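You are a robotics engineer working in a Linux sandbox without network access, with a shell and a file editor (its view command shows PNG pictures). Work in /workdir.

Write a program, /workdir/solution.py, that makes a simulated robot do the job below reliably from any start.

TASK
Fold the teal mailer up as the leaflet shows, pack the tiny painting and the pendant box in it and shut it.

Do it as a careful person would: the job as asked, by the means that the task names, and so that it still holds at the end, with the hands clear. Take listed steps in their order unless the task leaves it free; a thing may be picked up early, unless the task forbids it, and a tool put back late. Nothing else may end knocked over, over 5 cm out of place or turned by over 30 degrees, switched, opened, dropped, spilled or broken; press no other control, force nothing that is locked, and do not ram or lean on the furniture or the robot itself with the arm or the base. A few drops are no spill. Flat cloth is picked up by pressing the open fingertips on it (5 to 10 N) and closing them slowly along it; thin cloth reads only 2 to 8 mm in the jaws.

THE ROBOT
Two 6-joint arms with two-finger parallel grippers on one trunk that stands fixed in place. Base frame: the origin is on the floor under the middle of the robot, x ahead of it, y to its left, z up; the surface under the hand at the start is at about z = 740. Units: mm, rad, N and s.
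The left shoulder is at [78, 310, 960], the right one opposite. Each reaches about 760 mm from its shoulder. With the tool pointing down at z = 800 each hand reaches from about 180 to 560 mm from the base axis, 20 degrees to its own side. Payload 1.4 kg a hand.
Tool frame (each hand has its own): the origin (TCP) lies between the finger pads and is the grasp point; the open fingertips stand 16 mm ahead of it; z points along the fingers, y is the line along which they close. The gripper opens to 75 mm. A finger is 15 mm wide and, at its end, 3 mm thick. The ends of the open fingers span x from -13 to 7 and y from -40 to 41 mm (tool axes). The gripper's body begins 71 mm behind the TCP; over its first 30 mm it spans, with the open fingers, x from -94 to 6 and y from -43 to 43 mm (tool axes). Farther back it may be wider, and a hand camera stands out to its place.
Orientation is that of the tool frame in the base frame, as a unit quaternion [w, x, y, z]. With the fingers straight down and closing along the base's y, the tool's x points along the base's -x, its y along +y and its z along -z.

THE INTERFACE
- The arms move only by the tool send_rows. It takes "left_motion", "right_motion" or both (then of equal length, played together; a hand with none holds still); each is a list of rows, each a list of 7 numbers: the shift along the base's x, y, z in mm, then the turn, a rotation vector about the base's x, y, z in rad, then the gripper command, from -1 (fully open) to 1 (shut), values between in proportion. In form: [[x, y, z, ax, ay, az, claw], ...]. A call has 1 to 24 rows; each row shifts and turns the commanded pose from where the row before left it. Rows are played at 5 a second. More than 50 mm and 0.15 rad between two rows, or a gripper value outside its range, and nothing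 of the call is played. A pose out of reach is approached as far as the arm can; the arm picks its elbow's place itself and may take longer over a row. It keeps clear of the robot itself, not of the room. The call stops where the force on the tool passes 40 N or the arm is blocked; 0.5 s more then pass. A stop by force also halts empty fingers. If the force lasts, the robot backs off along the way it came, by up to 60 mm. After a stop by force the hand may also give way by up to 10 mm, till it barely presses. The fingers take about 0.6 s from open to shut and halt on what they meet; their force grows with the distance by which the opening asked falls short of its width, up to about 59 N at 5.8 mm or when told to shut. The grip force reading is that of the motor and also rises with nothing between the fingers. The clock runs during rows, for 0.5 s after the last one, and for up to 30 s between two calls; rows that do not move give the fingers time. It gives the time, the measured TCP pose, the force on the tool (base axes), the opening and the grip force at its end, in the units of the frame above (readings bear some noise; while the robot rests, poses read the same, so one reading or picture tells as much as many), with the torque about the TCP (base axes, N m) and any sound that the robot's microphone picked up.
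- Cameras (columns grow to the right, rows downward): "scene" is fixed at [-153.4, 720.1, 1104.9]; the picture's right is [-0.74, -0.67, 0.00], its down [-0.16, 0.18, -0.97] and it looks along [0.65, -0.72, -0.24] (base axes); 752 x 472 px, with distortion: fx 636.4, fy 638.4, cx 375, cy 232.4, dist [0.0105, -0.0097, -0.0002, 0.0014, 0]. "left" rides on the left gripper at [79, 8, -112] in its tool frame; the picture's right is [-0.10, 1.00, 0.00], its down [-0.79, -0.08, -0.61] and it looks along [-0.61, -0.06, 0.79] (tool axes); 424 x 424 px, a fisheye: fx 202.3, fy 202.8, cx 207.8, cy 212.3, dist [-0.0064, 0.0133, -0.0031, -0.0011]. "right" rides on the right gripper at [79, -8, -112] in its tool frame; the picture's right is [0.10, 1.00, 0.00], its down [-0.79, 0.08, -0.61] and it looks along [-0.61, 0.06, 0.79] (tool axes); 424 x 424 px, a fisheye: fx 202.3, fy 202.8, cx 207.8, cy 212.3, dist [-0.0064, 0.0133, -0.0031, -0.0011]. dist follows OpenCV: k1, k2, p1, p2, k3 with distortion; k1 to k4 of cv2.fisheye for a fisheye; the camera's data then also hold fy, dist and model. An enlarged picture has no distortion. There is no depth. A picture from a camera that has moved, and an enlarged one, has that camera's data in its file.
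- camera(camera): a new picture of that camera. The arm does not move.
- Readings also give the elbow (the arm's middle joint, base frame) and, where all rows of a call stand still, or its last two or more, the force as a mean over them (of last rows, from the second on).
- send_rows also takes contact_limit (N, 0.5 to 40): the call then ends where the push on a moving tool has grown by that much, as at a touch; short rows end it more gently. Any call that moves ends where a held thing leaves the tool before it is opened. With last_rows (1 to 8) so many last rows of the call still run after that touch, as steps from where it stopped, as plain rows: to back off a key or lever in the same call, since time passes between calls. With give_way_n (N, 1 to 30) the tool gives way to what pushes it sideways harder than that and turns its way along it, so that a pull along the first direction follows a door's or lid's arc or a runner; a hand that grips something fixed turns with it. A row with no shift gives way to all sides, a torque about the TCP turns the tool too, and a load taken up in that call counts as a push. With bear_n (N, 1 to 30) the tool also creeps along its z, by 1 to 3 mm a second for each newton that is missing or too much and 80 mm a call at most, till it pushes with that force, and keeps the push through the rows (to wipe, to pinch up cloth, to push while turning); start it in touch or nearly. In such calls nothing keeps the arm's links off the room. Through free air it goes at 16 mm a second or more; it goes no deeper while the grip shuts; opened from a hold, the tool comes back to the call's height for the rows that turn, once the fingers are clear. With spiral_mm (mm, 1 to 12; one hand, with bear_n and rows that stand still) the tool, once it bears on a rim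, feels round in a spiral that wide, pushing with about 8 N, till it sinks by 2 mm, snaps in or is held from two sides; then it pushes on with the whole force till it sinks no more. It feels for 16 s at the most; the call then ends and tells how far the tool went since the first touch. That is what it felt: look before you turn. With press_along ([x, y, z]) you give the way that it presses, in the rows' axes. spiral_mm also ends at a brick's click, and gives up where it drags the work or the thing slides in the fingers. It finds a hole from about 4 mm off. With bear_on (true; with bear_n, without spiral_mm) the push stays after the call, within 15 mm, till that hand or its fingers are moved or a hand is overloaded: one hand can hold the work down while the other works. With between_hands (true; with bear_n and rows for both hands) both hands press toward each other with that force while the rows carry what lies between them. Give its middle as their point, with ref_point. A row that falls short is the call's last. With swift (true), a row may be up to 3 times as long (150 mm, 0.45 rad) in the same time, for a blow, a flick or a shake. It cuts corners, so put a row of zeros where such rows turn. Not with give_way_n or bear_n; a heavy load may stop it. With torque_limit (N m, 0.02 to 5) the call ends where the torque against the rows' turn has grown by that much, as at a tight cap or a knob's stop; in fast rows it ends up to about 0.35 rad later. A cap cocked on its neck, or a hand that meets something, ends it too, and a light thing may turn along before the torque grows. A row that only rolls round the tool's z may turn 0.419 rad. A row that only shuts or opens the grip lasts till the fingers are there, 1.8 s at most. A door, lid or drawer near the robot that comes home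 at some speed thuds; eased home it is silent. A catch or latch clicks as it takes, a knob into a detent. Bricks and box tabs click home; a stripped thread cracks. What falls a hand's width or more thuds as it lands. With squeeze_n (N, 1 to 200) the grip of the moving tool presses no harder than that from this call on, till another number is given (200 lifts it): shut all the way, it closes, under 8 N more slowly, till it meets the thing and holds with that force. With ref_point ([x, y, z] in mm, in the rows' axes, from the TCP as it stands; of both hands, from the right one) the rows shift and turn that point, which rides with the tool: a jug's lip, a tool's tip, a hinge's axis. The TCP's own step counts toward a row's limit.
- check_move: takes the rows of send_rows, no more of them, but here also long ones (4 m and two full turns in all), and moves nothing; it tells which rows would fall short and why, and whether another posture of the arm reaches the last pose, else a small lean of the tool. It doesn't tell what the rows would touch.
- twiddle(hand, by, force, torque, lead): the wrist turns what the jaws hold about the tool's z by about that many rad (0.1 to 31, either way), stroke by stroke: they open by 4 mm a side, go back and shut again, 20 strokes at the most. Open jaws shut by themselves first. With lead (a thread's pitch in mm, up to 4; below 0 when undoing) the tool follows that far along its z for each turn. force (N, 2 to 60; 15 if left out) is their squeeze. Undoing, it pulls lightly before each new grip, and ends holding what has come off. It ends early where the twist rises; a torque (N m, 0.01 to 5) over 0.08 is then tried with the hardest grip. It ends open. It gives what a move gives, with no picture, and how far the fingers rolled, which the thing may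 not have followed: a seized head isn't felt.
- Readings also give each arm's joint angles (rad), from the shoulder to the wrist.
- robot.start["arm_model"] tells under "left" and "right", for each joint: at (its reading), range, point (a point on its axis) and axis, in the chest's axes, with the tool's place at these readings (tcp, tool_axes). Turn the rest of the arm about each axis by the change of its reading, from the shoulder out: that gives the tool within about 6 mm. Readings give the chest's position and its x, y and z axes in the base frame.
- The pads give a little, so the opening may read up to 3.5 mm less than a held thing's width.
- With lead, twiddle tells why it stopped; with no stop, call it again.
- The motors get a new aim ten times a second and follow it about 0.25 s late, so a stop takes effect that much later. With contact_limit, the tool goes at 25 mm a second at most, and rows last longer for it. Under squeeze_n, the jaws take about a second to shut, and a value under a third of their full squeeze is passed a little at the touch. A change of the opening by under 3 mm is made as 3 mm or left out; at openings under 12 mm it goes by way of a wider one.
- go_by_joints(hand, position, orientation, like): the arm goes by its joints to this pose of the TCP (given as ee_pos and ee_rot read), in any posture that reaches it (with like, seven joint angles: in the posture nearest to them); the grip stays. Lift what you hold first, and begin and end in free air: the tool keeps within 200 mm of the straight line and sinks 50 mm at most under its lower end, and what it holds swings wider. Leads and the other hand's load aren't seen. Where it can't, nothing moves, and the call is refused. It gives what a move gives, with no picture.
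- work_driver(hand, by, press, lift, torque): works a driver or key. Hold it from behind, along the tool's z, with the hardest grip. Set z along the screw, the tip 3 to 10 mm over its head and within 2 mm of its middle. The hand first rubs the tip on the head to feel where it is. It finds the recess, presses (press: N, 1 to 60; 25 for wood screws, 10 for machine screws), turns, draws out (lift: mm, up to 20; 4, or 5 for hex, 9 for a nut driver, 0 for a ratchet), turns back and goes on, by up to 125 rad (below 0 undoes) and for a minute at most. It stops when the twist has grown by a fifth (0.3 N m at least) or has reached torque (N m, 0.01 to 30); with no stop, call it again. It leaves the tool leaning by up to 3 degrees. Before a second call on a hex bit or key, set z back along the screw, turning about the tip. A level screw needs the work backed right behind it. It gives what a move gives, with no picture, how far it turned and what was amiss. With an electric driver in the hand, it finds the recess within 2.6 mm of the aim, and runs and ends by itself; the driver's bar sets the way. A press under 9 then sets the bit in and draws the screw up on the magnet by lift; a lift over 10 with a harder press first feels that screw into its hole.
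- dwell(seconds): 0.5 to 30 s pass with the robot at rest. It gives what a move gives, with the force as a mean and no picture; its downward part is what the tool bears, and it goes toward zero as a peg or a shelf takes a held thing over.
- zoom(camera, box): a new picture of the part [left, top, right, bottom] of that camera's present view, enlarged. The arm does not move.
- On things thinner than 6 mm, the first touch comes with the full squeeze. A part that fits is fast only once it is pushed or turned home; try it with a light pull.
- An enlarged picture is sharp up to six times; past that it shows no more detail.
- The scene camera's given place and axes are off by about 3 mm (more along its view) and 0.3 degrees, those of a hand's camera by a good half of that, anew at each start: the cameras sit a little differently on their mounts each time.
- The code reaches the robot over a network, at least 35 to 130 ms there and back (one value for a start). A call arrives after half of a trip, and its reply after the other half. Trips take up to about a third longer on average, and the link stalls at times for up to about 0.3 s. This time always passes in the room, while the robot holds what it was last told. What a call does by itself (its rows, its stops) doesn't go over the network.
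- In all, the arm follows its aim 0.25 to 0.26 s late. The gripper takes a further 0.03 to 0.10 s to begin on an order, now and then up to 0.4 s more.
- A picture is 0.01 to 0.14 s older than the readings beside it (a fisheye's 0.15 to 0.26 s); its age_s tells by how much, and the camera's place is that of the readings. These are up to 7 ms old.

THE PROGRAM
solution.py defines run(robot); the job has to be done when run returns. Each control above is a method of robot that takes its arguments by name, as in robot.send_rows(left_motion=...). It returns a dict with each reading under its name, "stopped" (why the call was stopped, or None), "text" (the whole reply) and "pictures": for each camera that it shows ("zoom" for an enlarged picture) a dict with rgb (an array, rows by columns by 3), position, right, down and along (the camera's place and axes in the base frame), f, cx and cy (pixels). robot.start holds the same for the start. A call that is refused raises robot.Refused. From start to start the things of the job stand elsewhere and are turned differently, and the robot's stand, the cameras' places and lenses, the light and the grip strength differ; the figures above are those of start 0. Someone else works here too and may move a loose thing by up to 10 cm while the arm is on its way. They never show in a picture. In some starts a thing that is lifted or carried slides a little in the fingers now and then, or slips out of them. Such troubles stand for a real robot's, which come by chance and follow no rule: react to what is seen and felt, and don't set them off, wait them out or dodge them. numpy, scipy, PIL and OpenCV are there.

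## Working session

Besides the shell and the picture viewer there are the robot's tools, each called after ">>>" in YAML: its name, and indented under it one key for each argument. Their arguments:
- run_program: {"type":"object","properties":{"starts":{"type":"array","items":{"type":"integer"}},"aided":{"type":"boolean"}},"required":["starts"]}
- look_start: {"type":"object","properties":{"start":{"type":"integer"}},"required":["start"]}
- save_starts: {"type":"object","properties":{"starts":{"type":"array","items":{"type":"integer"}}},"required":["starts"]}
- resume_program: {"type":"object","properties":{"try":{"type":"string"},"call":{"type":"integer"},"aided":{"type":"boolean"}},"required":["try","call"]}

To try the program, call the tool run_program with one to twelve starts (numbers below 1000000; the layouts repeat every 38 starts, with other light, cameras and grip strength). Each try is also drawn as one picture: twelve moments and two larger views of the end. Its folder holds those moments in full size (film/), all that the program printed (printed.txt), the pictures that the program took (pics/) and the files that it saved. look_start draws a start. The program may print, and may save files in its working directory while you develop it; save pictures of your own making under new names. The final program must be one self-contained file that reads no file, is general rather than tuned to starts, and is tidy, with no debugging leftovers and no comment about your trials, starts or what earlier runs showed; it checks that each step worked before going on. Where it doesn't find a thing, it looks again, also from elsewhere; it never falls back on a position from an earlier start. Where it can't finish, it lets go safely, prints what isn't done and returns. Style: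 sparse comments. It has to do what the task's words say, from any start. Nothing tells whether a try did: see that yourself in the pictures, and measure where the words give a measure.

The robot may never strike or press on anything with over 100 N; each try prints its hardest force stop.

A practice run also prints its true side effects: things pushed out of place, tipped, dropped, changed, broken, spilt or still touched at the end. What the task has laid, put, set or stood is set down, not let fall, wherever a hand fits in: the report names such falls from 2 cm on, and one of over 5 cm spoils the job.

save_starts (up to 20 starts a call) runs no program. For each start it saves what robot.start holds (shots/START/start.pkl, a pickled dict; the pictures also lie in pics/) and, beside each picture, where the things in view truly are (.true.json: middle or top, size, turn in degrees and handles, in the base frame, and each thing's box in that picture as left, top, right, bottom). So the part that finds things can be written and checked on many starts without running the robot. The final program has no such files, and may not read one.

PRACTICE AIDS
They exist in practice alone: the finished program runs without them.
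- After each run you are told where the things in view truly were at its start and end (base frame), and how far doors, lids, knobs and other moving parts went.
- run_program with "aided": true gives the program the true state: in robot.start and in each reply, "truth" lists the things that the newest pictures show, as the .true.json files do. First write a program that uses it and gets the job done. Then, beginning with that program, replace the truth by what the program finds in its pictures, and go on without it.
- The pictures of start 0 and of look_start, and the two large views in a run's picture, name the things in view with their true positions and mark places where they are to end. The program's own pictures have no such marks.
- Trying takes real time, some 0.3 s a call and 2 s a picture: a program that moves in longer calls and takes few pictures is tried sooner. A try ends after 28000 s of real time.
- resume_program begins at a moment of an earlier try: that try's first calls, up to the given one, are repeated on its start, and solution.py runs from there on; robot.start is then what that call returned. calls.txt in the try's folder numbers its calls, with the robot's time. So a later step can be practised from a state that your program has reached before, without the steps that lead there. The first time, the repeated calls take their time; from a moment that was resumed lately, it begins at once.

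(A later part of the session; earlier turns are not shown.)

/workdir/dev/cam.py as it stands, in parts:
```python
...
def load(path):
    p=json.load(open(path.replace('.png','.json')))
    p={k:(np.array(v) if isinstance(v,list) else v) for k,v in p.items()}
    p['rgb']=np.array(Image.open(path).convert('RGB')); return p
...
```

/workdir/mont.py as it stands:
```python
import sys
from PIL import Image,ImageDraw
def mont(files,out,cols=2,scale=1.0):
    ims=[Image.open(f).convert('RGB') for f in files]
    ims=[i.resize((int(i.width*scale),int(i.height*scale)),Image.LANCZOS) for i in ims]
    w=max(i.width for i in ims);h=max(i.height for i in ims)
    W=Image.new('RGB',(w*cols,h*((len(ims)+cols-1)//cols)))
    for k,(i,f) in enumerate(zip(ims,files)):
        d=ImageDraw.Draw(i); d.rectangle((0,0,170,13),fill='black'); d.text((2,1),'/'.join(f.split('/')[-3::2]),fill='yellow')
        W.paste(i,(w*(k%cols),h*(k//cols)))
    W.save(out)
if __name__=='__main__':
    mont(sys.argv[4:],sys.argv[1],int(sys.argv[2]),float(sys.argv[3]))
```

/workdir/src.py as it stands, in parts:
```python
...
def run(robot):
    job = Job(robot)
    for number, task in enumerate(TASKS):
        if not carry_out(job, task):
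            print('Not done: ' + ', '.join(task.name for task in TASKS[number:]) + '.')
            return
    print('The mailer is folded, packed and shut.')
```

View /workdir/runs/092_start123/film.png

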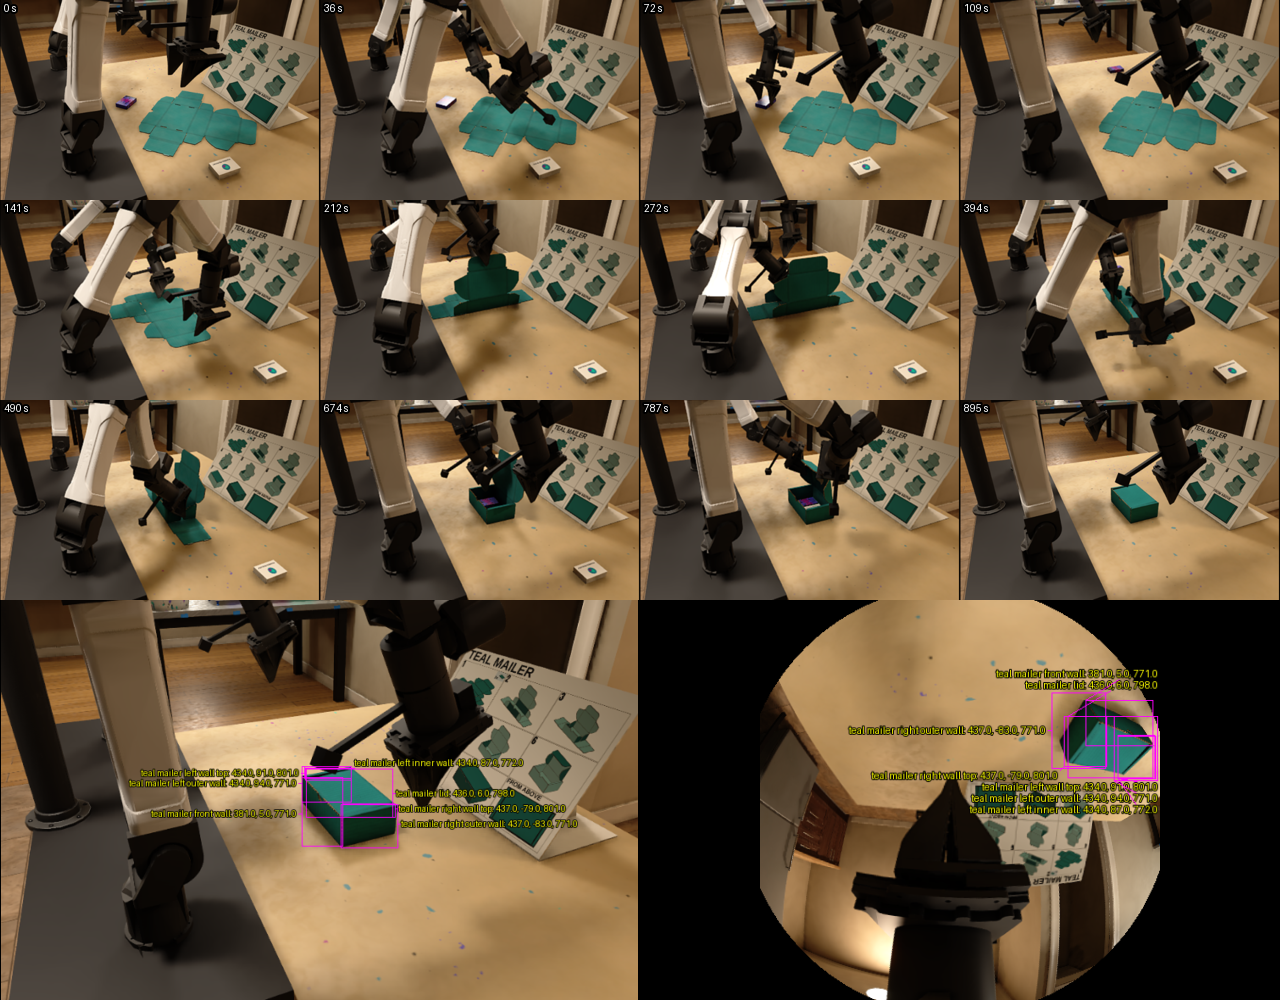

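```bash
cd /workdir; cp final.py final_092.py; ls runs/092_start123 runs/092_start123/film; ls runs/092_start123/pics | wc -l; tail -5 runs/092_start123/calls.txt; for d in runs/092_*; do echo $d $(grep -ci click $d/calls.txt) $(cat $d/printed.txt | wc -l); done; cat parts/80_sides.py
```

```text
runs/092_start123:
calls.txt
film
film.png
pics
printed.txt
solution.py

runs/092_start123/film:
00_0s.png
01_36s.png
02_72s.png
03_109s.png
04_141s.png
05_212s.png
06_272s.png
07_394s.png
08_490s.png
09_674s.png
10_787s.png
11_895s.png
310
561 893.2 s dwell
562 894.3 s dwell
563 894.4 s camera
564 894.5 s camera
565 894.6 s zoom
runs/092_start119 0 1
runs/092_start120 0 1
runs/092_start121 0 1
runs/092_start123 0 1
runs/092_start124 0 1
runs/092_start126 0 1
runs/092_start128 0 1
runs/092_start129 0 1
runs/092_start130 0 1
runs/092_start132 0 1
runs/092_start133 0 1
runs/092_start134 0 1


# ---------------------------------------------------------------- ears and side walls
# The mailer faces the robot, and each hand's x points to its own side.

def fold_ear(hand, name, heights, azimuths):
    """Sweep an ear inward."""
    job, name, path = hand.job, hand.own(name), []
    for a in range(-30, 150, 8):
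        azimuth = np.interp(a, [0, 135], azimuths)
        path.append(Pose(hand.spot(name, 120, np.interp(a, [70, 146], heights), 7, a), tool(azimuth + 90, azimuth, 55)))
    aside = 8 * np.sign(heights[0])
    hand.hover(shifted(path[0], vec(55, aside, 20)))
    hand.go(shifted(path[0], vec(8, aside, 0)), rows=5)
    hand.go(*path, step=12)
    job.peek('ear')  #D
    job.body.wait(12)
    hand.hover(*path[:10:-3], shifted(path[10], vec(60, 0, 30)), step=12)
    job.look({name: 82})
    if agreement(job.views, job.mailer.but({name: 0})) > agreement(job.views, job.mailer) + 30:
        job.mailer = job.mailer.but({name: 0})


def ears_folded(hand):
    return all(hand.job.mailer[hand.own(name)] for name in ('back ear', 'front ear'))


def fold_ears(hand):
    for name, heights, azimuths in 2 * [('back ear', (81, 70), (-5, -40)), ('front ear', (-73, -73), (-20, -15))]:
        if not hand.job.mailer[hand.own(name)]:
            fold_ear(hand, name, heights, azimuths)
    require(ears_folded(hand), 'an ear still stands out')


def leaning(out, front):
    """Fingers that close across the side wall, the wrist leant outward and toward the robot."""
    return turn(Y, out) @ tool(90, -90, front)


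def astride(x, z, out, width, force=(0, 0)):
    """Fingers on both sides of the side wall, the inner one at x and z."""
    return by_finger(vec(x, -10, z), leaning(out, 31), width, -X, vec(force[0], 0, force[1]))


def side_is(hand, angles):
    return all(hand.job.mailer[name] == angle for name, angle in side_angles(hand.flip, *angles).items())


def raise_side(hand, holder, lift):
    """While the holder lifts the mailer, get under this side's flaps and stand them up."""
    R, hold = leaning(50, 10), holder.goal()
    hand.hover(at(245, -15, 70, R))
    hand.go(at(240, -15, 14, R), rows=3)
    holder.follow(lift)
    hand.job.peek('lifted')  #D
    hand.go(at(190, -15, 16, R), rows=3)
    path = [Pose(on_wall(X, 88.3, 102, a, 5) - 15 * Y,
                 leaning(np.interp(a, [20, 90], [50, 40]), np.interp(a, [20, 70], [10, 31]))) for a in range(20, 93, 6)]
    go({holder: [hold], hand: path[:1]}, rows=5)
    hand.job.peek('side 20')  #D
    hand.go(*path, step=12)
    hand.job.look(side_angles(hand.flip, *UPRIGHT))
    require(side_is(hand, UPRIGHT), 'a side wall did not come up')


def roll_side(hand, width):
    """Roll the inner wall over the top of the outer one till it is level."""
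    hand.follow([astride(85 - 39 * sin(a) + 4 * cos(a), 60 + 39 * cos(a) + 4 * sin(a), 40 - 19 * a / 90,
                         min(width, 1.6 * a), (-1.8 * cos(a), -1.8 * sin(a))) for a in np.arange(0, 91, 7.5)])
    hand.job.peek('rolled')  #D


def catch_side(hand):
    """Push up a side wall that has been rolled before and has sprung open."""
    hand.hover(astride(125, 120, 40, 66))
    hand.go(astride(105, 82, 40, 66), astride(44, 74, 40, 66, (-1.5, 0)), step=6)


def pull_back_wall(hand):
    """Bring the back wall upright by its ear, so that both ears come within the fingers' reach."""
    path = [Pose(on_wall(Y, 54, 34, angle, -27) + 85 * X, leaning(0, lean))
            for angle, lean in np.linspace((hand.job.mailer['back'], 45), (91, 55), 7)]
    hand.hover(at(110, -10, 100, path[0].R, 44), shifted(path[0], vec(7, -10, 35), 44))
    hand.go(shifted(path[0], 7 * X, 44), rows=4)
    hand.go(path[0], rows=8, squeeze_n=8)
    hand.track(path[1:])
    hand.job.peek('pulled')  #D
    hand.job.body.wait(6)
    hand.go(shifted(path[-1], 7 * X, 44), rows=4)


def wipe_ears(hand, aim):
    """Pinch both of this side's ears lightly and wipe them down, which pulls the back wall in."""
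    job, R, lead = hand.job, leaning(0, 50), NONE
    hand.go(at(92, 15, 27, R, 44), rows=4)
    hand.go(at(85, 15, 27, R), rows=8, squeeze_n=6)
    require(norm(hand.pose().p - hand.goal().p) < 9, 'the fingers did not get round both ears')
    job.mailer = job.mailer.but({'back': 82})
    for _ in range(6):
        job.look({'front': 88})
        missing = aim - job.mailer['back']
        if missing < 2:
            break
        goal = swung(hand.pose(), 54 * Y, X, min(missing, 10))
        lead = hand.settle(Pose(goal.p, R, force=-4 * Z), lead)
        job.peek('wiped')  #D
        job.mailer = job.mailer.but({'back': job.mailer['back'] + 0.6 * missing})
    hand.go(hand.pose()._replace(R=R, width=0, force=-3 * Z), rows=3)


def clasp(hand):
    """Hold the ears so that the back wall stands just short of upright; farther in, it blocks the side walls."""
    aim = 88
    for _ in range(5):
        wipe_ears(hand, aim)
        hand.go(hand.goal(), rows=4, squeeze_n=22)
        hand.job.peek('clasped')  #D
        hand.job.look({'front': 88})
        if 85 < hand.job.mailer['back'] < 89.6:
            return
        aim += 0.4 * np.clip(87.5 - hand.job.mailer['back'], -4, 3)
        hand.go(shifted(hand.goal(), width=44), rows=5)
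    raise Trouble('the back wall does not stand upright')


def lead_down(hand):
    """Lead the inner wall down into the mailer, with the other finger outside."""
    down = 0, -1
    hand.go(astride(47, 60, 19, 52, down), astride(47, 55, 17, 50, down), astride(48, 46, 13, 49, down), step=3)
    hand.go(astride(52, 20, 2, 42, down), step=5)
    hand.go(astride(55, 6, -2, 42, (0, -2)), step=4)
    hand.job.peek('floor')  #D


def seat_tabs(hand):
    """Pinch the inner wall home at the floor, then wipe it down so that its tabs click into the slots."""
    R, body = leaning(-2, 31), hand.job.body
    clicks = body.clicks
    for _ in range(3):
        hand.go(astride(62, 6, -2, 30, (0, -1)), step=3, squeeze_n=40)
        hand.go(at(85, -10, 6, R, force=-Z), rows=8)
        hand.job.peek('pinched')  #D
        hand.go(at(85, -10, 6, R), rows=4, squeeze_n=4)
        hand.go(at(85, -10, 8, R, 24), rows=4)
        hand.go(at(85, -10, 26, R, 24), rows=3)
        hand.go(at(85, -10, 26, R), rows=7, squeeze_n=6)
        hand.track([at(85, -10, z, R, force=-force * Z) for z, force in np.linspace((24, 4), (14, 9), 4)])
        hand.job.peek('seated')  #D
        hand.go(hand.pose()._replace(R=R, width=0, force=-3 * Z), rows=3)
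        hand.go(shifted(hand.goal(), width=24), rows=4)
        if body.clicks > clicks:
            break
    hand.hover(at(85, -30, 90, R, 24), rows=4)


def press_edge(hand):
    R = tool(180, -15, 55)
    hand.hover(at(95, -20, 100, R))
    hand.go(at(73, -5, 72, R), rows=3)
    for force in 5, 12:
        hand.go(at(73, -5, 61, R, force=-force * Z), rows=4)
    hand.go(at(73, -5, 64, R), rows=3)
    hand.hover(at(90, -20, 100, R), rows=3)


def on_lid(length, lean, gap=0.0, x=0.0):
    """A point `gap` outside the lid, which leans in from the upright by `lean`."""
    return vec(x, 54 - length * sin(lean) + gap * cos(lean), 60.5 + length * cos(lean) + gap * sin(lean))


def hold_side(hand):
    R = leaning(0, 50)
    hand.hover(at(85, -30, 95, R, 34))
    hand.go(at(85, -8, 50, R, 34), at(85, -8, 30, R, 34), rows=3)
    hand.pinch(at(85, -8, 30, R), 'the side wall', rows=4, squeeze_n=30)
    hand.go(at(85, -8, 30, R, force=-5 * Z), rows=3)
    hand.job.look()


def leave_side(hand):
    grip = hand.pose()._replace(R=hand.goal().R, width=0)
    hand.go(grip, rows=3)
    hand.go(grip._replace(width=30), rows=4)
    hand.hover(at(85, -10, 95, grip.R, 30), at(170, -60, 130, tool(180, 0, 40), 30))


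def bend_lid_back(hand):
    """Take the lid's wings out of the side walls' way."""
    job, R = hand.job, tool(115, -65, 58)
    start = job.mailer.lean
    before = Pose(on_lid(82, start, -25, 60), R)
    hand.hover(shifted(before, vec(50, -40, 0)), before)
    hand.go(*(Pose(on_lid(82, lean, -3, 60), R) for lean in ramp(start, -30, 6)), step=12)
    job.peek('lid back')  #D
    job.body.wait(5)
    hand.hover(Pose(on_lid(82, 0, -25, 60), R), at(200, -40, 150, leaning(30, 20)))
    job.look({'lid': -3})


def close_side(hand, holder, pivot, tilt):
    job, hold = hand.job, holder.goal()
    if job.mailer[hand.own('top')] > 25:
        catch_side(hand)
    else:
        raise_side(hand, holder, [swung(shifted(hold), pivot * X, Y, a) for a in np.linspace(0, tilt, 5)])
        roll_side(hand, 66)
    lead_down(hand)
    seat_tabs(hand)
    job.look(side_angles(hand.flip, *LATCHED))
    if side_is(hand, LATCHED):
        press_edge(hand)
    leave_side(holder)
    job.look()


def fold_first_ears(job):
    hold_front(job.main)
    fold_ears(job.other)
    leave_front(job.main)
    job.look({'front': 82})


def fold_second_ears(job):
    hold_front(job.other)
    fold_ears(job.main)


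def stand_walls_up(job):
    pull_back_wall(job.main)
    clasp(job.main)
    leave_front(job.other)
    job.look()
    bend_lid_back(job.other)
    require(abs(job.mailer['front'] - 80) > 4, 'the front wall sprang back to its rest')


def close_first_side(job):
    close_side(job.other, job.main, 214, 8)


def close_second_side(job):
    bring_home(job.other)
    hold_side(job.other)
    close_side(job.main, job.other, 90, 12)
```

```bash
cd /workdir; ls runs/092_start123/pics | tail -70 | tr '\n' ' '; echo; sed -n 440,500p runs/092_start123/calls.txt | tr '\n' ';'; cat pic.py
```

```text
481_left.json 481_left.png 482_right.json 482_right.png 487_left.json 487_left.png 488_right.json 488_right.png 489_zoom.json 489_zoom.png 499_left.json 499_left.png 500_right.json 500_right.png 501_zoom.json 501_zoom.png 539_left.json 539_left.png 540_right.json 540_right.png 541_zoom.json 541_zoom.png 548_left.json 548_left.png 549_right.json 549_right.png 550_zoom.json 550_zoom.png 556_left.json 556_left.png 557_right.json 557_right.png 558_zoom.json 558_zoom.png 564_left.json 564_left.png 565_right.json 565_right.png 566_zoom.json 566_zoom.png 571_left.json 571_left.png 572_right.json 572_right.png 573_zoom.json 573_zoom.png 580_left.json 580_left.png 581_right.json 581_right.png 582_zoom.json 582_zoom.png 590_left.json 590_left.png 591_right.json 591_right.png 592_zoom.json 592_zoom.png 601_left.json 601_left.png 602_right.json 602_right.png 603_zoom.json 603_zoom.png 614_left.json 614_left.png 615_right.json 615_right.png 616_zoom.json 616_zoom.png 
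440 690.2 s dwell;441 690.3 s camera;442 690.4 s camera;443 690.5 s zoom;444 695.3 s send_rows;445 698.7 s send_rows;446 701.4 s send_rows;447 703.0 s send_rows;448 705.2 s send_rows;449 707.7 s send_rows;450 708.8 s dwell;451 709.9 s dwell;452 710.0 s camera;453 710.1 s camera;454 710.2 s zoom;455 715.6 s send_rows;456 717.0 s send_rows;457 721.4 s send_rows;458 722.2 s send_rows;459 723.0 s send_rows;460 727.0 s send_rows;461 733.6 s dwell;462 737.5 s send_rows;463 744.1 s dwell;464 746.3 s send_rows;465 747.4 s dwell;466 748.6 s send_rows;467 749.8 s send_rows;468 750.9 s dwell;469 752.1 s send_rows;470 754.9 s send_rows;471 756.0 s dwell;472 757.4 s send_rows;473 760.6 s send_rows;474 764.5 s send_rows;475 775.1 s dwell;476 777.3 s send_rows;477 778.4 s dwell;478 779.8 s send_rows;479 781.0 s send_rows;480 782.1 s dwell;481 785.8 s send_rows;482 786.9 s dwell;483 788.2 s send_rows;484 792.8 s dwell;485 794.0 s send_rows;486 795.5 s send_rows;487 796.7 s send_rows;488 797.8 s dwell;489 798.9 s dwell;490 798.9 s camera;491 799.0 s camera;492 799.1 s zoom;493 803.1 s send_rows;494 804.8 s send_rows;495 806.8 s send_rows;496 809.0 s send_rows;497 812.5 s send_rows;498 813.6 s dwell;499 813.7 s camera;500 813.8 s camera;"""pic.py RUNDIR cols scale call... -> /tmp/m.png, and the true angles known at those calls"""
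import sys,glob; sys.path[:0]=['/workdir/dev']
import hook,drive,subprocess
d=glob.glob('runs/'+sys.argv[1]+'*')[0]; rec=hook.read(d); F=hook.files(d,rec); R={e[0]:e[3] for e in rec}; N=[int(a) for a in sys.argv[4:]]
for n in N: print(n,' '.join('%s=%.0f'%(drive.short(drive.NAMES[t['name'][12:]]),t['now']) for t in R[n].get('truth') or [] if 'now' in t))
subprocess.run(['python3','mont.py','/tmp/m.png',sys.argv[2],sys.argv[3]]+[F[n] for n in N])
```

```bash
cd /workdir; cat > pk.py <<'EOF'
"""pk.py RUN: for each start, the scene zooms of looks counted from the end"""
import sys,glob,subprocess
k=[int(a) for a in sys.argv[2:]]
fs=[]
for d in sorted(glob.glob('runs/%s_*'%sys.argv[1])):
    z=sorted(glob.glob(d+'/pics/*_zoom.png'))
    fs+=[z[-i] for i in k]
print(len(fs))
subprocess.run(['python3','mont.py','/tmp/m.png','6','0.4']+fs)
EOF
python3 pk.py 092 10 1; python3 -c "
from PIL import Image; print(Image.open('/tmp/m.png').size)"
```

```text
24
(1800, 752)
```

View /tmp/m.png

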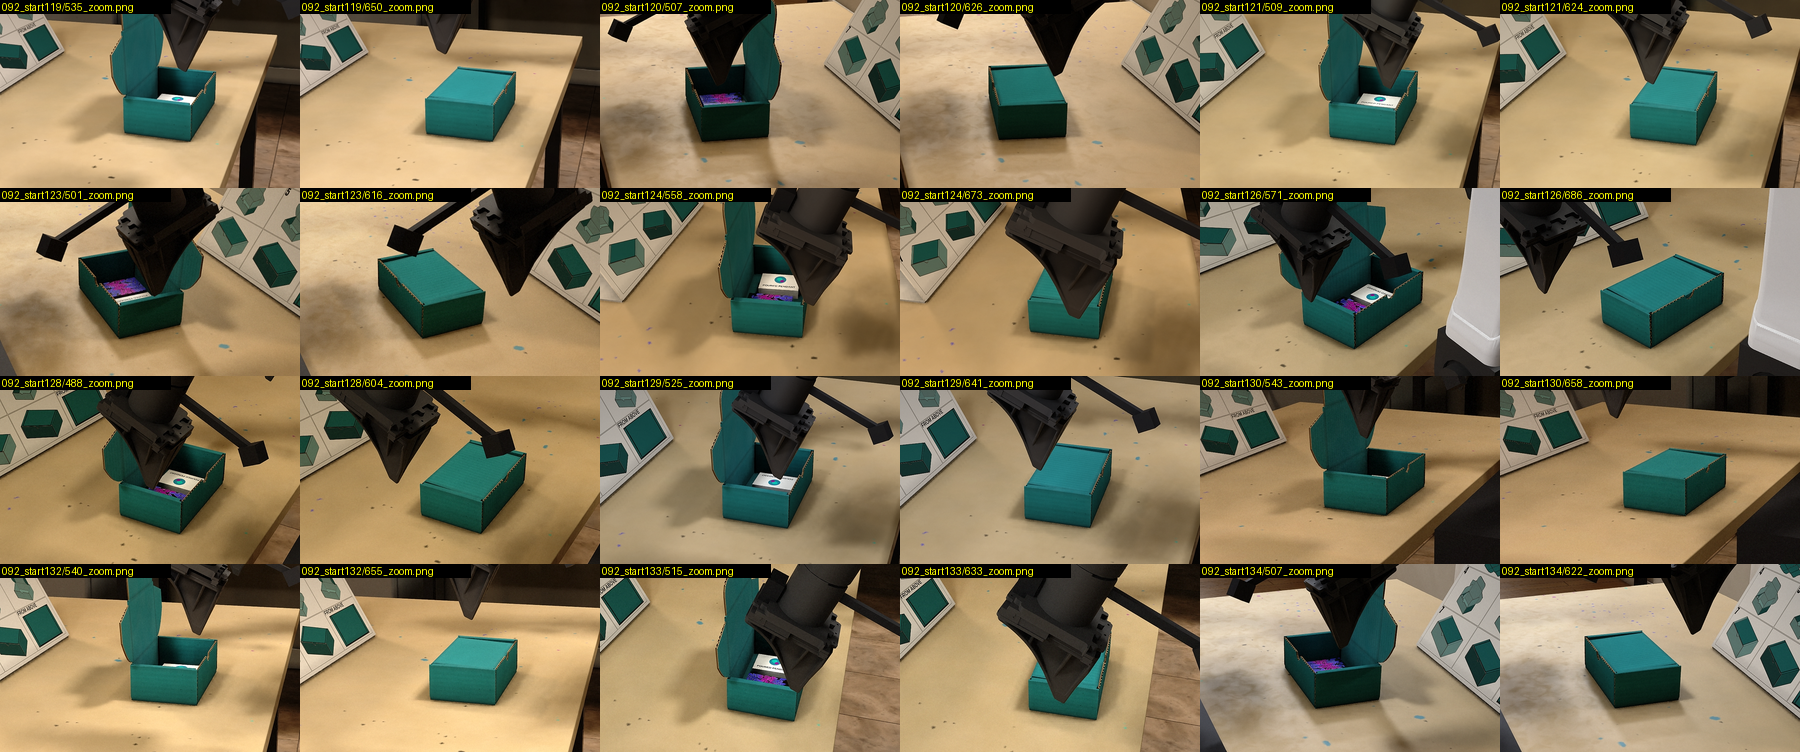

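```bash
cd /workdir; cat > pk2.py <<'EOF'
import sys,glob,subprocess
k=int(sys.argv[2])
fs=[]
for d in sorted(glob.glob('runs/%s_*'%sys.argv[1])):
    for c in 'left','right':
        z=sorted(glob.glob(d+'/pics/*_%s.png'%c))
        fs+=[z[-k]]
subprocess.run(['python3','mont.py','/tmp/m.png','6','0.75']+fs)
EOF
python3 pk2.py 092 8
```

```text
(no output)
```

View /tmp/m.png

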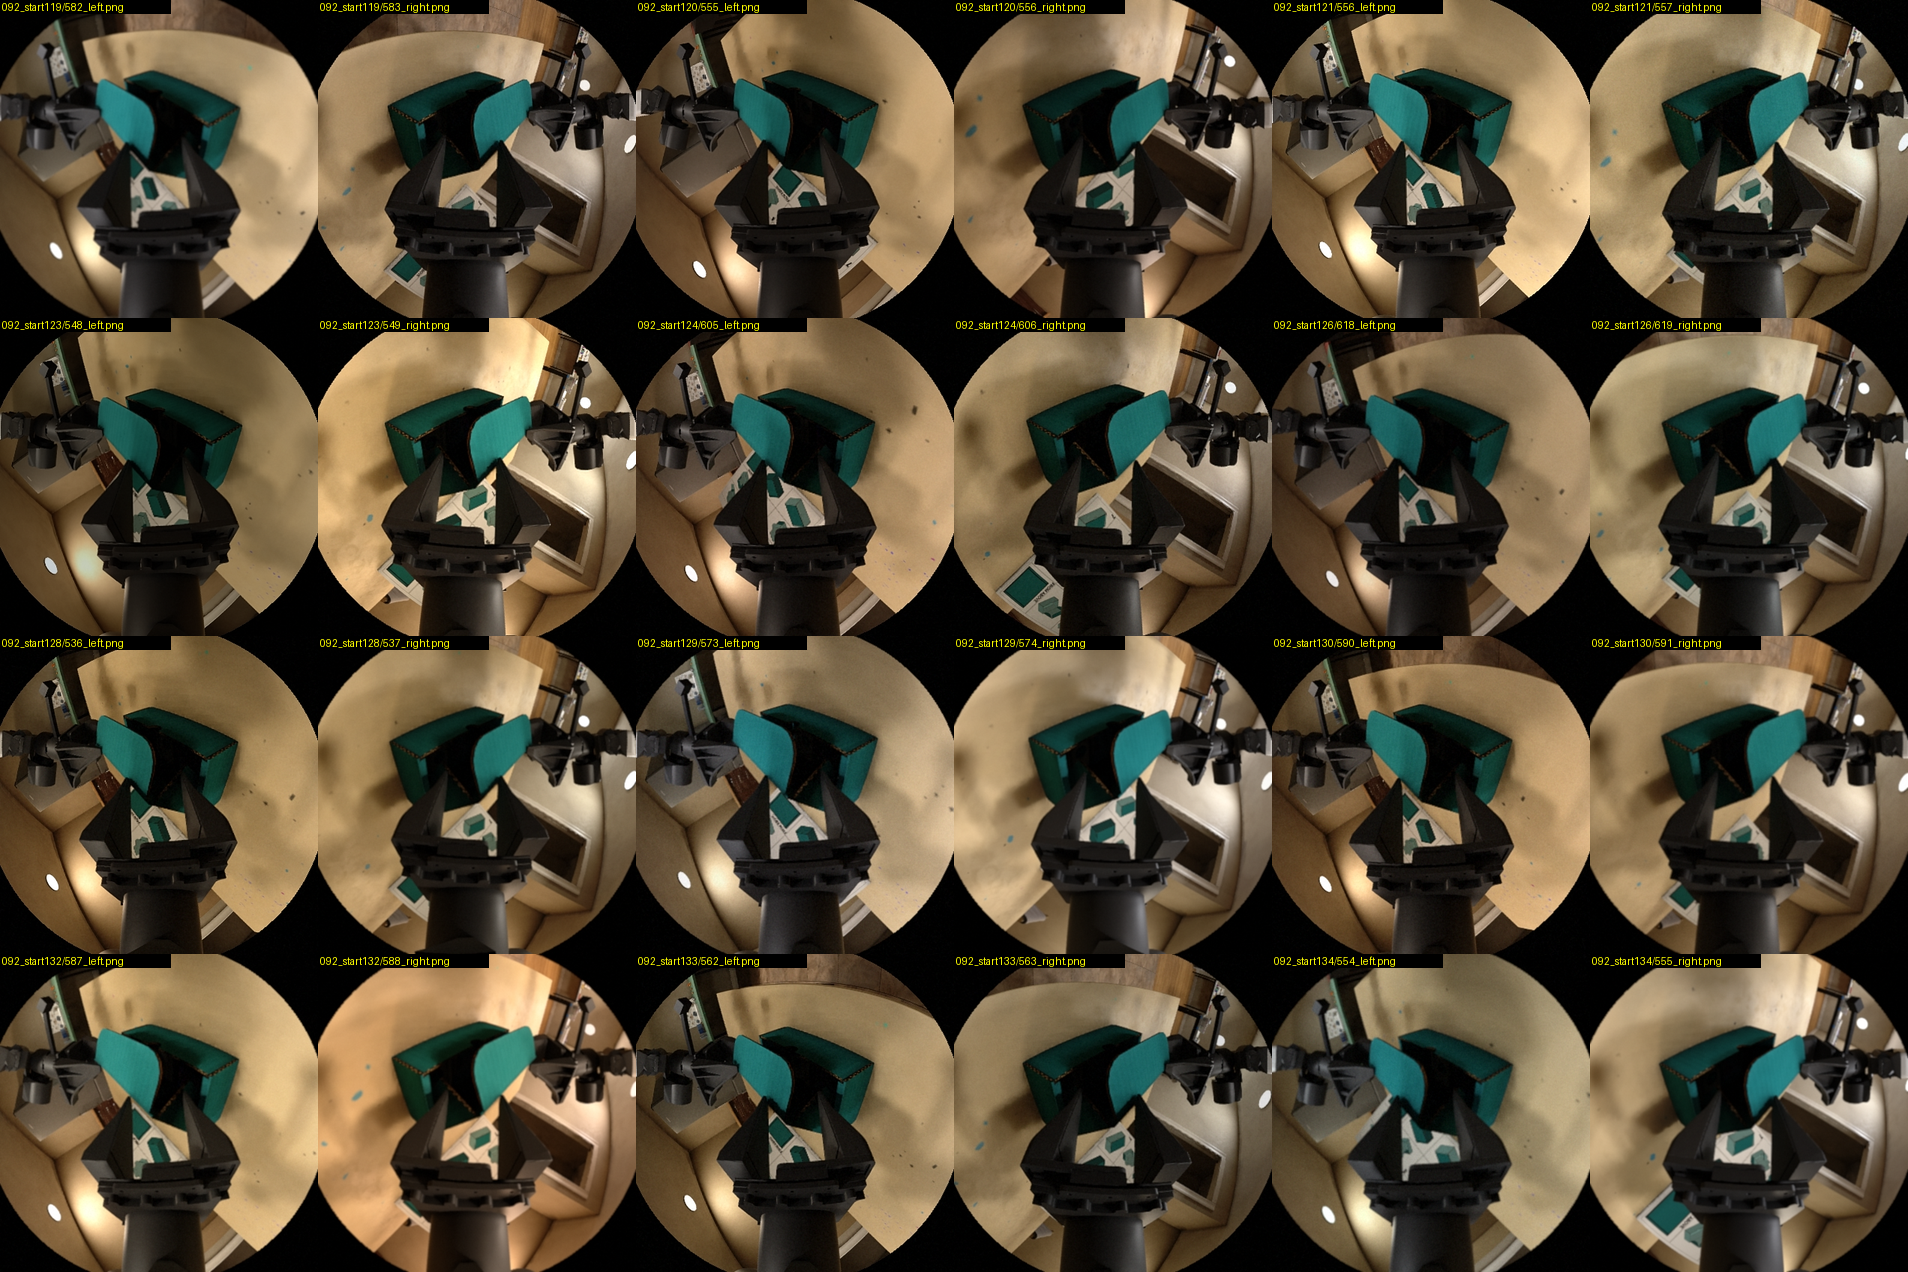

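```bash
cd /workdir; cat > pk3.py <<'EOF'
import sys,glob,json,numpy as np,cv2
from PIL import Image, ImageDraw
k=int(sys.argv[2]); tiles=[]
for d in sorted(glob.glob('runs/%s_*'%sys.argv[1])):
    for c in 'left','right':
        f=sorted(glob.glob(d+'/pics/*_%s.png'%c))[-k]
        im=np.array(Image.open(f).convert('RGB')); j=json.load(open(f[:-3]+'json'))
        P=np.array([428,0,765.])-j['position']; v=np.array([P@j['right'],P@j['down'],P@j['along']])
        r=np.hypot(*v[:2]); t=np.arctan2(r,v[2]); u=np.array([j['cx'],j['cy']])+j['f']*t*v[:2]/r
        cr=cv2.getRectSubPix(im,(110,110),tuple(map(float,u)))
        cr=(255*(cr/255.)**0.6).astype('uint8')
        T=Image.fromarray(cr).resize((220,220),Image.BICUBIC); ImageDraw.Draw(T).text((2,2),d[-8:]+c[0],fill='yellow'); tiles.append(T)
W=Image.new('RGB',(220*8,220*((len(tiles)+7)//8)))
for i,T in enumerate(tiles): W.paste(T,(220*(i%8),220*(i//8)))
W.save('/tmp/m.png')
EOF
python3 pk3.py 092 10
```

```text
(no output)
```

View /tmp/m.png

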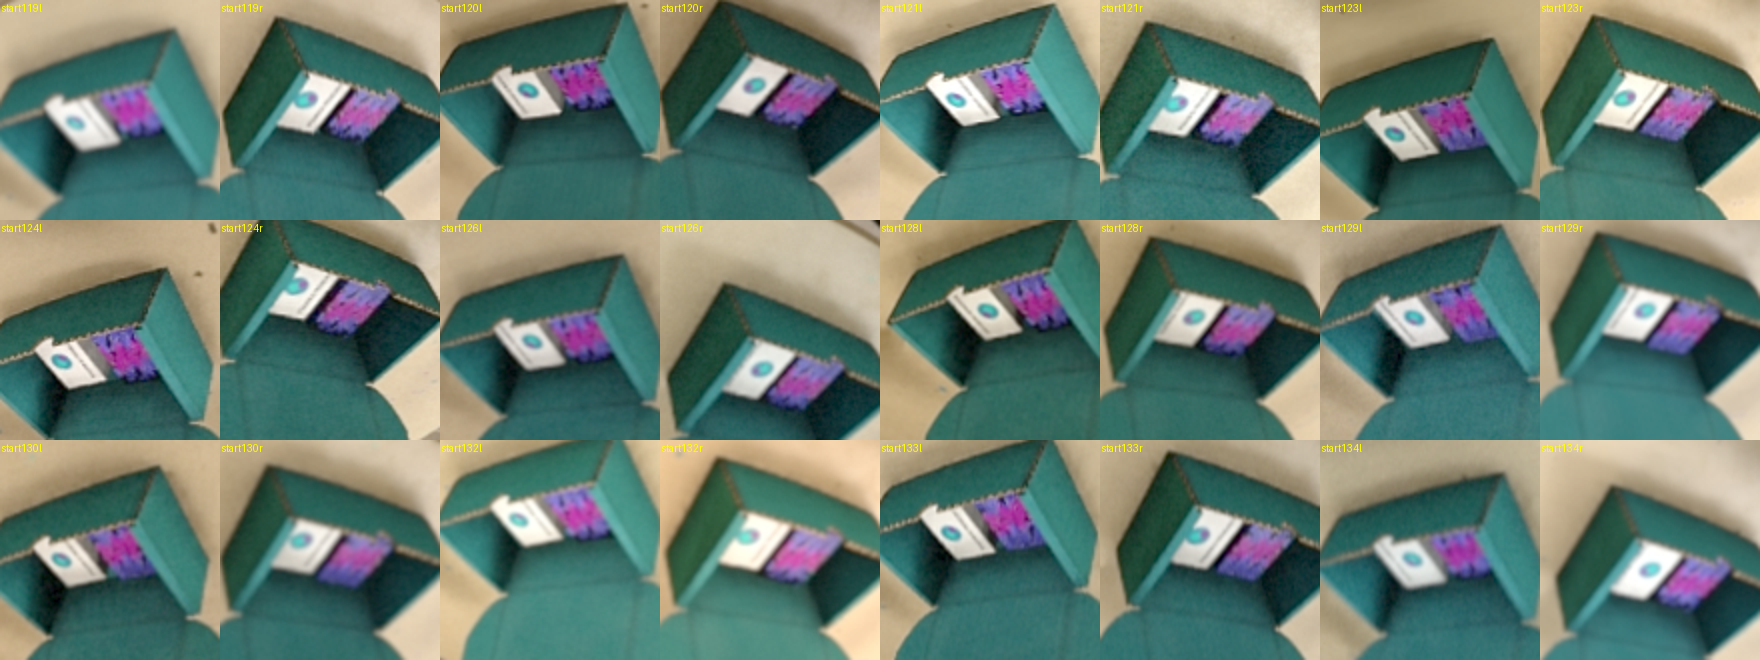

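```bash
cd /workdir; cat parts/10_base.py
```

```text
"""Fold the teal mailer, pack the painting and the pendant box in it, and shut it.

Units are mm, N, s and degrees; joint angles are in rad.
"""
import re
from collections import namedtuple
from contextlib import suppress
from itertools import islice

import cv2
import numpy as np
from scipy import ndimage

TABLE = 740.0
X, Y, Z = np.eye(3)
NONE = np.zeros(3)


class Trouble(Exception):
    """A step did not come out as planned."""


def require(condition, complaint):
    if not condition:
        raise Trouble(complaint)


# ---------------------------------------------------------------- geometry

def vec(*values):
    return np.array(values, float)


def norm(v):
    return float(np.linalg.norm(v))


def unit(v):
    return v / norm(v)


def sin(degrees):
    return np.sin(np.radians(degrees))


def cos(degrees):
    return np.cos(np.radians(degrees))


def wrap(degrees, period=360):
    return (degrees + period / 2) % period - period / 2


def heading(degrees):
    return vec(cos(degrees), sin(degrees), 0)


def bearing(v):
    return np.degrees(np.arctan2(v[1], v[0]))


def matrix(rotation_vector):
    return cv2.Rodrigues(np.asarray(rotation_vector, float))[0]


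def rotvec(R):
    return cv2.Rodrigues(R)[0].ravel()


def quaternion(R):
    v = rotvec(R)
    return np.r_[np.cos(norm(v) / 2), np.sin(norm(v) / 2) * unit(v)].tolist()


def turn(axis, degrees):
    return matrix(np.radians(degrees) * axis)


def ramp(start, end, step):
    """Even steps from start to end, both included."""
    return np.linspace(start, end, int(np.ceil(abs(end - start) / step)) + 1)


# ---------------------------------------------------------------- arms
# The hand's place is the point midway between its fingertips. Its "horn" is the bulge of
# the gripper along the tool's -x; the camera sits on the opposite side.

JOINT_RANGE = np.array([[-2.583, 3.019], [-1.536, 2.059], [0.035, 3.054],
                        [-1.536, 1.536], [0.035, 3.107], [-2.059, 2.059]])
JOINT_STIFFNESS = vec(80, 80, 80, 10, 10, 10) * 1000
JOINT_FRICTION, LOAD_FRICTION = np.radians([0.43, 0.16, 0.15, 0.51, 0.62, 0.59]), 0.13
JOINT_SAG = np.radians([0, 0, -0.2, 0, 0, 0])
BACKLASH = np.radians([0.12, 0.07, 0.02, 0.07, 0.1, 0.12])
# An arm's errors: joint offsets, the hand's tilt, the wrist's shift and its gradient, the camera's seat.
USUAL_ERROR = np.r_[np.radians([0, 0.2, 0.25, 0.55, 0, 0, 0, -0.8, 0]), 1, 1.3, 2.7,
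                    1.5, -0.9, -4.6, 0, 1, 1.2, 2.2, 0.9, 1.5, 1.2, 0, -1.2, 0, 0, 0]
ERROR_SPREAD = np.r_[np.radians([0.2, 0.2, 0.2, 1.5, 1.5, 1.5, 0.2, 0.4, 0.05]), 5.4, 3.8, 1,
                     [0.75] * 9, [1.7] * 3, [0.0035] * 3]
UPPER_ARM, FOREARM = 264.0, np.hypot(245, 60)
WRIST_TO_TIP = vec(44, 0, 182.3)
TIP_AHEAD = 16.0
FULL_WIDTH, ANY_SQUEEZE = 75.0, 200
DOWN = np.diag([-1.0, 1, -1])
TOOL_BALLS = np.array([[0, 0, -8, 10], [-15, 0, -45, 32], [-20, 35, -100, 32], [-20, -35, -100, 32],
                       [-68, 35, -100, 32], [-68, -35, -100, 32], [-44, 0, -145, 40], [79, 0, -128, 22]])

Pose = namedtuple('Pose', 'p R width force', defaults=(0.0, NONE))


def tool(horn, azimuth=0, lean=0):
    """Fingers down with the horn toward `horn`, then the wrist leant toward `azimuth`."""
    return turn(heading(azimuth + 90), lean) @ turn(Z, horn) @ DOWN


def tool_along(fingers, horn):
    z, x = unit(fingers), -unit(horn)
    return np.stack([x, np.cross(z, x), z], 1)


def arm_base(side):
    return vec(60, 300 * side, 960)


def links(side, q):
    """Shoulder, elbow, forearm's end, wrist, fingertips and the tool's orientation."""
    R = matrix(-side * q[0] * Z)
    shoulder = arm_base(side) + 20 * R[:, 0]
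    R = R @ matrix(q[1] * Y)
    elbow = shoulder + UPPER_ARM * R[:, 2]
    R = R @ matrix((q[2] - np.pi / 2) * Y)
    end = elbow + R @ vec(245, 0, 60)
    R = R @ matrix((q[3] - np.pi / 2) * Y)
    wrist = end - 74 * R[:, 2]
    R = R @ matrix(side * (q[4] - np.pi / 2) * X) @ matrix(side * q[5] * Z) @ DOWN
    return shoulder, elbow, end, wrist, wrist + R @ WRIST_TO_TIP, R


def forward(side, q):
    return links(side, q)[-2:]


def inverse(side, p, R):
    """Joint angles for a pose and their least margin to a limit, negative if out of reach."""
    wrist = p - R @ WRIST_TO_TIP - arm_base(side)
    swing = np.arctan2(wrist[1], wrist[0])
    M = matrix(-swing * Z) @ R @ DOWN
    roll, pitch = -np.arcsin(np.clip(M[1, 2], -1, 1)), np.arctan2(M[0, 2], M[2, 2])
    N = (matrix(pitch * Y) @ matrix(roll * X)).T @ M
    out = np.hypot(wrist[0], wrist[1]) - 20 + 74 * np.sin(pitch)
    up = wrist[2] + 74 * np.cos(pitch)
    span = np.hypot(out, up)
    bend = np.arccos(np.clip((span ** 2 - UPPER_ARM ** 2 - FOREARM ** 2) / (2 * UPPER_ARM * FOREARM), -1, 1))
    q2 = np.arctan2(out, up) - np.arctan2(FOREARM * np.sin(bend), UPPER_ARM + FOREARM * np.cos(bend))
    q3 = bend + np.arctan2(60, 245)
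    q = vec(-side * swing, q2, q3, pitch + np.pi - q2 - q3, np.pi / 2 + side * roll,
            side * np.arctan2(N[1, 0], N[0, 0]))
    return q, min(np.min(q - JOINT_RANGE[:, 0]), np.min(JOINT_RANGE[:, 1] - q), (UPPER_ARM + FOREARM - span) / 100)


def torques(side, q, force):
    """The joint torques that carry the arm, and those that push the fingertips with a force."""
    def work(q):
        _, elbow, end, wrist, p, R = links(side, q)
        return vec((3.8 * elbow + 27.3 * end + 3.1 * wrist + 667 * R[:, 2])[2], force @ p)

    return (np.array([work(q + d) for d in 1e-5 * np.eye(6)]) - work(q)).T / 1e-5


def arm_balls(side, q):
    """Centres and radii of balls that cover the hand and forearm."""
    _, elbow, end, wrist, p, R = links(side, q)
    arm = [wrist, end, (2 * end + elbow) / 3, (end + 2 * elbow) / 3, elbow]
    return np.vstack([p + TOOL_BALLS[:, :3] @ R.T, arm]), np.r_[TOOL_BALLS[:, 3], [42] * 5]


def platform_gap(centres, radii):
    return np.min(np.linalg.norm(centres - np.clip(centres, (-85, -440, 815), (158, 440, 860)), axis=1) - radii)


def clearance(side, q):
    """The gap between the arm and the table or the robot's own platform."""
    centres, radii = arm_balls(side, q)
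    return min(np.min(centres[:, 2] - TABLE - radii), platform_gap(centres, radii))


def read_joints(reading, name):
    return np.delete(np.array(reading[name + '_joint angles'], float), 2)


def read_pose(reading, name):
    w, *axis = reading[name + '_ee_rot']
    R = matrix(2 * np.arctan2(norm(axis), w) * unit(vec(*axis)))
    return np.array(reading[name + '_ee_pos']) + TIP_AHEAD * R[:, 2], R


def blend(a, b, t):
    R = matrix(t * rotvec(b.R @ a.R.T)) @ a.R
    return Pose(a.p + t * (b.p - a.p), R, a.width + t * (b.width - a.width), a.force + t * (b.force - a.force))


class Arm:
    """Turns true hand poses into commands that allow for the arm's errors, friction and softness."""

    def __init__(self, name, reading):
        self.name, self.side = name, 1 if name == 'left' else -1
        self.error = USUAL_ERROR
        self.read(reading)
        self.width = self.opening
        self.rest()
        self.sent, self.adrift = read_pose(reading, name), False

    def read(self, reading):
        self.q = read_joints(reading, self.name)
        self.opening = reading[self.name + '_gripper_width']

    def rest(self):
        self.aim, self.command, self.way, self.force = self.q, self.q, np.zeros(6), NONE

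    def distortion(self):
        """The hand's tilt, and the matrix and shift that take the wrist to where it truly is."""
        mirror = vec(1, self.side, 1)
        gradient = self.error[12:21].reshape(3, 3) / 200
        shift = mirror * (self.error[9:12] - gradient @ vec(300, 200, 1000))
        return matrix(self.error[6:9] * mirror * self.side), np.eye(3) + gradient * np.outer(mirror, mirror), shift

    def place(self, q):
        tilt, stretch, shift = self.distortion()
        *_, wrist, _, R = links(self.side, q + self.error[:6])
        return stretch @ wrist + shift + tilt @ R @ WRIST_TO_TIP, tilt @ R

    def joints(self, pose):
        tilt, stretch, shift = self.distortion()
        wrist, R = np.linalg.solve(stretch, pose.p - pose.R @ WRIST_TO_TIP - shift), tilt.T @ pose.R
        q, margin = inverse(self.side, wrist + R @ WRIST_TO_TIP, R)
        return q - self.error[:6], margin

    def reach(self, pose):
        return self.joints(pose)[1]

    def link_angles(self):
        return self.q - BACKLASH * self.way

    def pose(self):
        return Pose(*self.place(self.link_angles()), self.opening)

    def goal(self):
        return Pose(*self.place(self.aim), self.width, self.force)

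    def steer(self, pose):
        """Take a pose as the next aim and give the joint command that leads there."""
        aim = self.joints(pose)[0]
        self.way = np.clip(self.way + (aim - self.aim) / np.radians(0.12), -1, 1)
        self.aim, self.width, self.force = aim, pose.width, pose.force
        weight, push = torques(self.side, aim, pose.force) / JOINT_STIFFNESS
        friction = JOINT_FRICTION + LOAD_FRICTION * np.abs(weight + push)
        command = aim + JOINT_SAG + push + self.way * (friction + BACKLASH)
        self.command = np.clip(command, JOINT_RANGE[:, 0] + 0.005, JOINT_RANGE[:, 1] - 0.005)
        return self.command, pose.width

    def trim(self):
        """In free air, take up the drift between the robot's commanded place and the sum of the rows."""
        miss = links(self.side, self.link_angles())[3] - links(self.side, self.aim)[3]
        self.sent = self.sent[0] + 0.2 * miss + 0.6 * (miss - np.clip(miss, -4, 4)), self.sent[1]

    def row(self, command, width):
        (p0, R0), (p, R) = self.sent, forward(self.side, command)
        self.sent = p, R
        shift = p - p0 - TIP_AHEAD * (R[:, 2] - R0[:, 2])
        return np.r_[shift, rotvec(R @ R0.T), np.clip(1 - 2 * width / FULL_WIDTH, -1, 1)]


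class Body:
    """Both arms, moved together."""

    def __init__(self, robot):
        self.robot = robot
        self.left, self.right = self.arms = [Arm(name, robot.start) for name in ('left', 'right')]
        self.clicks = 0

    def note(self, reply):
        for arm in self.arms:
            arm.read(reply)
        self.clicks += str(reply.get('heard', '')).count('click')

    def wait(self, seconds):
        self.note(self.robot.dwell(seconds=seconds))

    def arrive(self, arms):
        """Come to rest after a free move, and square the robot's commanded poses with the ones kept here."""
        self.wait(0.5)
        for arm in arms:
            if not arm.adrift:
                arm.trim()
                continue
            p, R = forward(arm.side, arm.command)
            with suppress(self.robot.Refused):
                self.note(self.robot.go_by_joints(hand=arm.name, position=(p - TIP_AHEAD * R[:, 2]).tolist(),
                                                  orientation=quaternion(R), like=np.insert(arm.q, 2, 0).tolist()))
                arm.sent, arm.adrift = (p, R), False

    def send(self, commands, **options):
        """Play joint commands. Gives the number of the one at which the call was stopped, if it was."""
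        rows, source = {arm: [] for arm in commands}, []
        for i, step in enumerate(zip(*commands.values())):
            step = [arm.row(*command) for arm, command in zip(commands, step)]
            parts = 1 + int(max(max(norm(row[:3]) / 49, norm(row[3:6]) / 0.148) for row in step))
            source += [i] * parts
            for arm, row in zip(commands, step):
                rows[arm] += [[*(row[:6] / parts).tolist(), float(row[6])]] * parts
        for first in range(0, len(source), 24):
            motions = {arm.name + '_motion': rows[arm][first:first + 24] for arm in rows}
            reply = self.robot.send_rows(**motions, **options)
            self.note(reply)
            for arm in commands:
                if arm.name + ' hand out of reach' in reply['text']:
                    arm.adrift = True
                    if first + 24 >= len(source):
                        arm.sent = forward(arm.side, arm.q + arm.command - arm.aim)
            stopped = reply['stopped']
            if stopped:
                for arm in self.arms:
                    arm.sent, arm.adrift = forward(arm.side, arm.q), True
                if 'left the tool' in stopped:
                    return source[min(first + int(stopped.split()[3]) - 1, len(source) - 1)]
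            barred = re.findall(r'would meet.*?short by ([\d.]+) mm', reply['text'])
            if stopped or any(float(distance) > 15 for distance in barred):
                for arm in self.arms:
                    arm.rest()
                raise Trouble(stopped.split(';')[0] if stopped else 'the robot is in its own way')
        return None

    def play(self, paths, **options):
        """Play one pose a row for each arm."""
        for arm, path in paths.items():
            require(min(arm.reach(pose) for pose in path) >= 0, f'the {arm.name} hand cannot reach')
        count = max(len(path) for path in paths.values())
        commands = {arm: [arm.steer(pose) for pose in path + path[-1:] * (count - len(path))]
                    for arm, path in paths.items()}
        for _ in range(4):
            stop = self.send(commands, **options)
            if stop is None:
                return
            # A stop for a slipping grip drops the commands of both arms: take them up again.
            commands = {arm: commands[arm][stop:] if arm in commands else [(arm.command, arm.width)] * (count - stop)
                        for arm in self.arms}
            count, options = count - stop, {}
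        raise Trouble('the grip keeps slipping')

    def move(self, keys, step=25, rows=1, **options):
        """Straight moves through each arm's poses, with at least `rows` rows to each."""
        paths = {arm: [arm.goal()] for arm in keys}
        for i in range(max(len(poses) for poses in keys.values())):
            legs = {arm: (paths[arm][-1], poses[min(i, len(poses) - 1)]) for arm, poses in keys.items()}
            length = max(max(norm(b.p - a.p) / step, norm(rotvec(b.R @ a.R.T)) / 0.1) for a, b in legs.values())
            count = max(rows, int(np.ceil(length)))
            for arm, (a, b) in legs.items():
                paths[arm] += [blend(a, b, (k + 1) / count) for k in range(count)]
        self.play({arm: path[1:] for arm, path in paths.items()}, **options)

    def swing(self, goals, step=35, **options):
        """Free moves by the joints, arched where the hand would otherwise sag below its ends."""
        paths = {}
        for arm, goal in goals.items():
            q0, (q1, margin) = arm.aim, arm.joints(goal)
            require(margin >= 0, f'the {arm.name} hand cannot reach')
            poses = [arm.place(q0 + t * (q1 - q0)) for t in np.linspace(0, 1, 9)]
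            length = max(max(norm(b[0] - a[0]) / step, norm(rotvec(b[1] @ a[1].T)) / 0.13)
                         for a, b in zip(poses, poses[1:]))
            times = np.linspace(0, 1, 3 + int(8 * length))[1:]
            wanted = min(clearance(arm.side, q0), clearance(arm.side, q1), 50) - 5
            for arch in np.arange(0, 0.5, 0.04):
                path = [q0 + t * (q1 - q0) - 4 * t * (1 - t) * arch * vec(0, 1, 0, 0, 0, 0) for t in times]
                if min(clearance(arm.side, q) for q in path) > wanted:
                    break
            paths[arm] = [Pose(*arm.place(q), goal.width) for q in path]
        self.play(paths, **options)
        self.arrive(goals)
```

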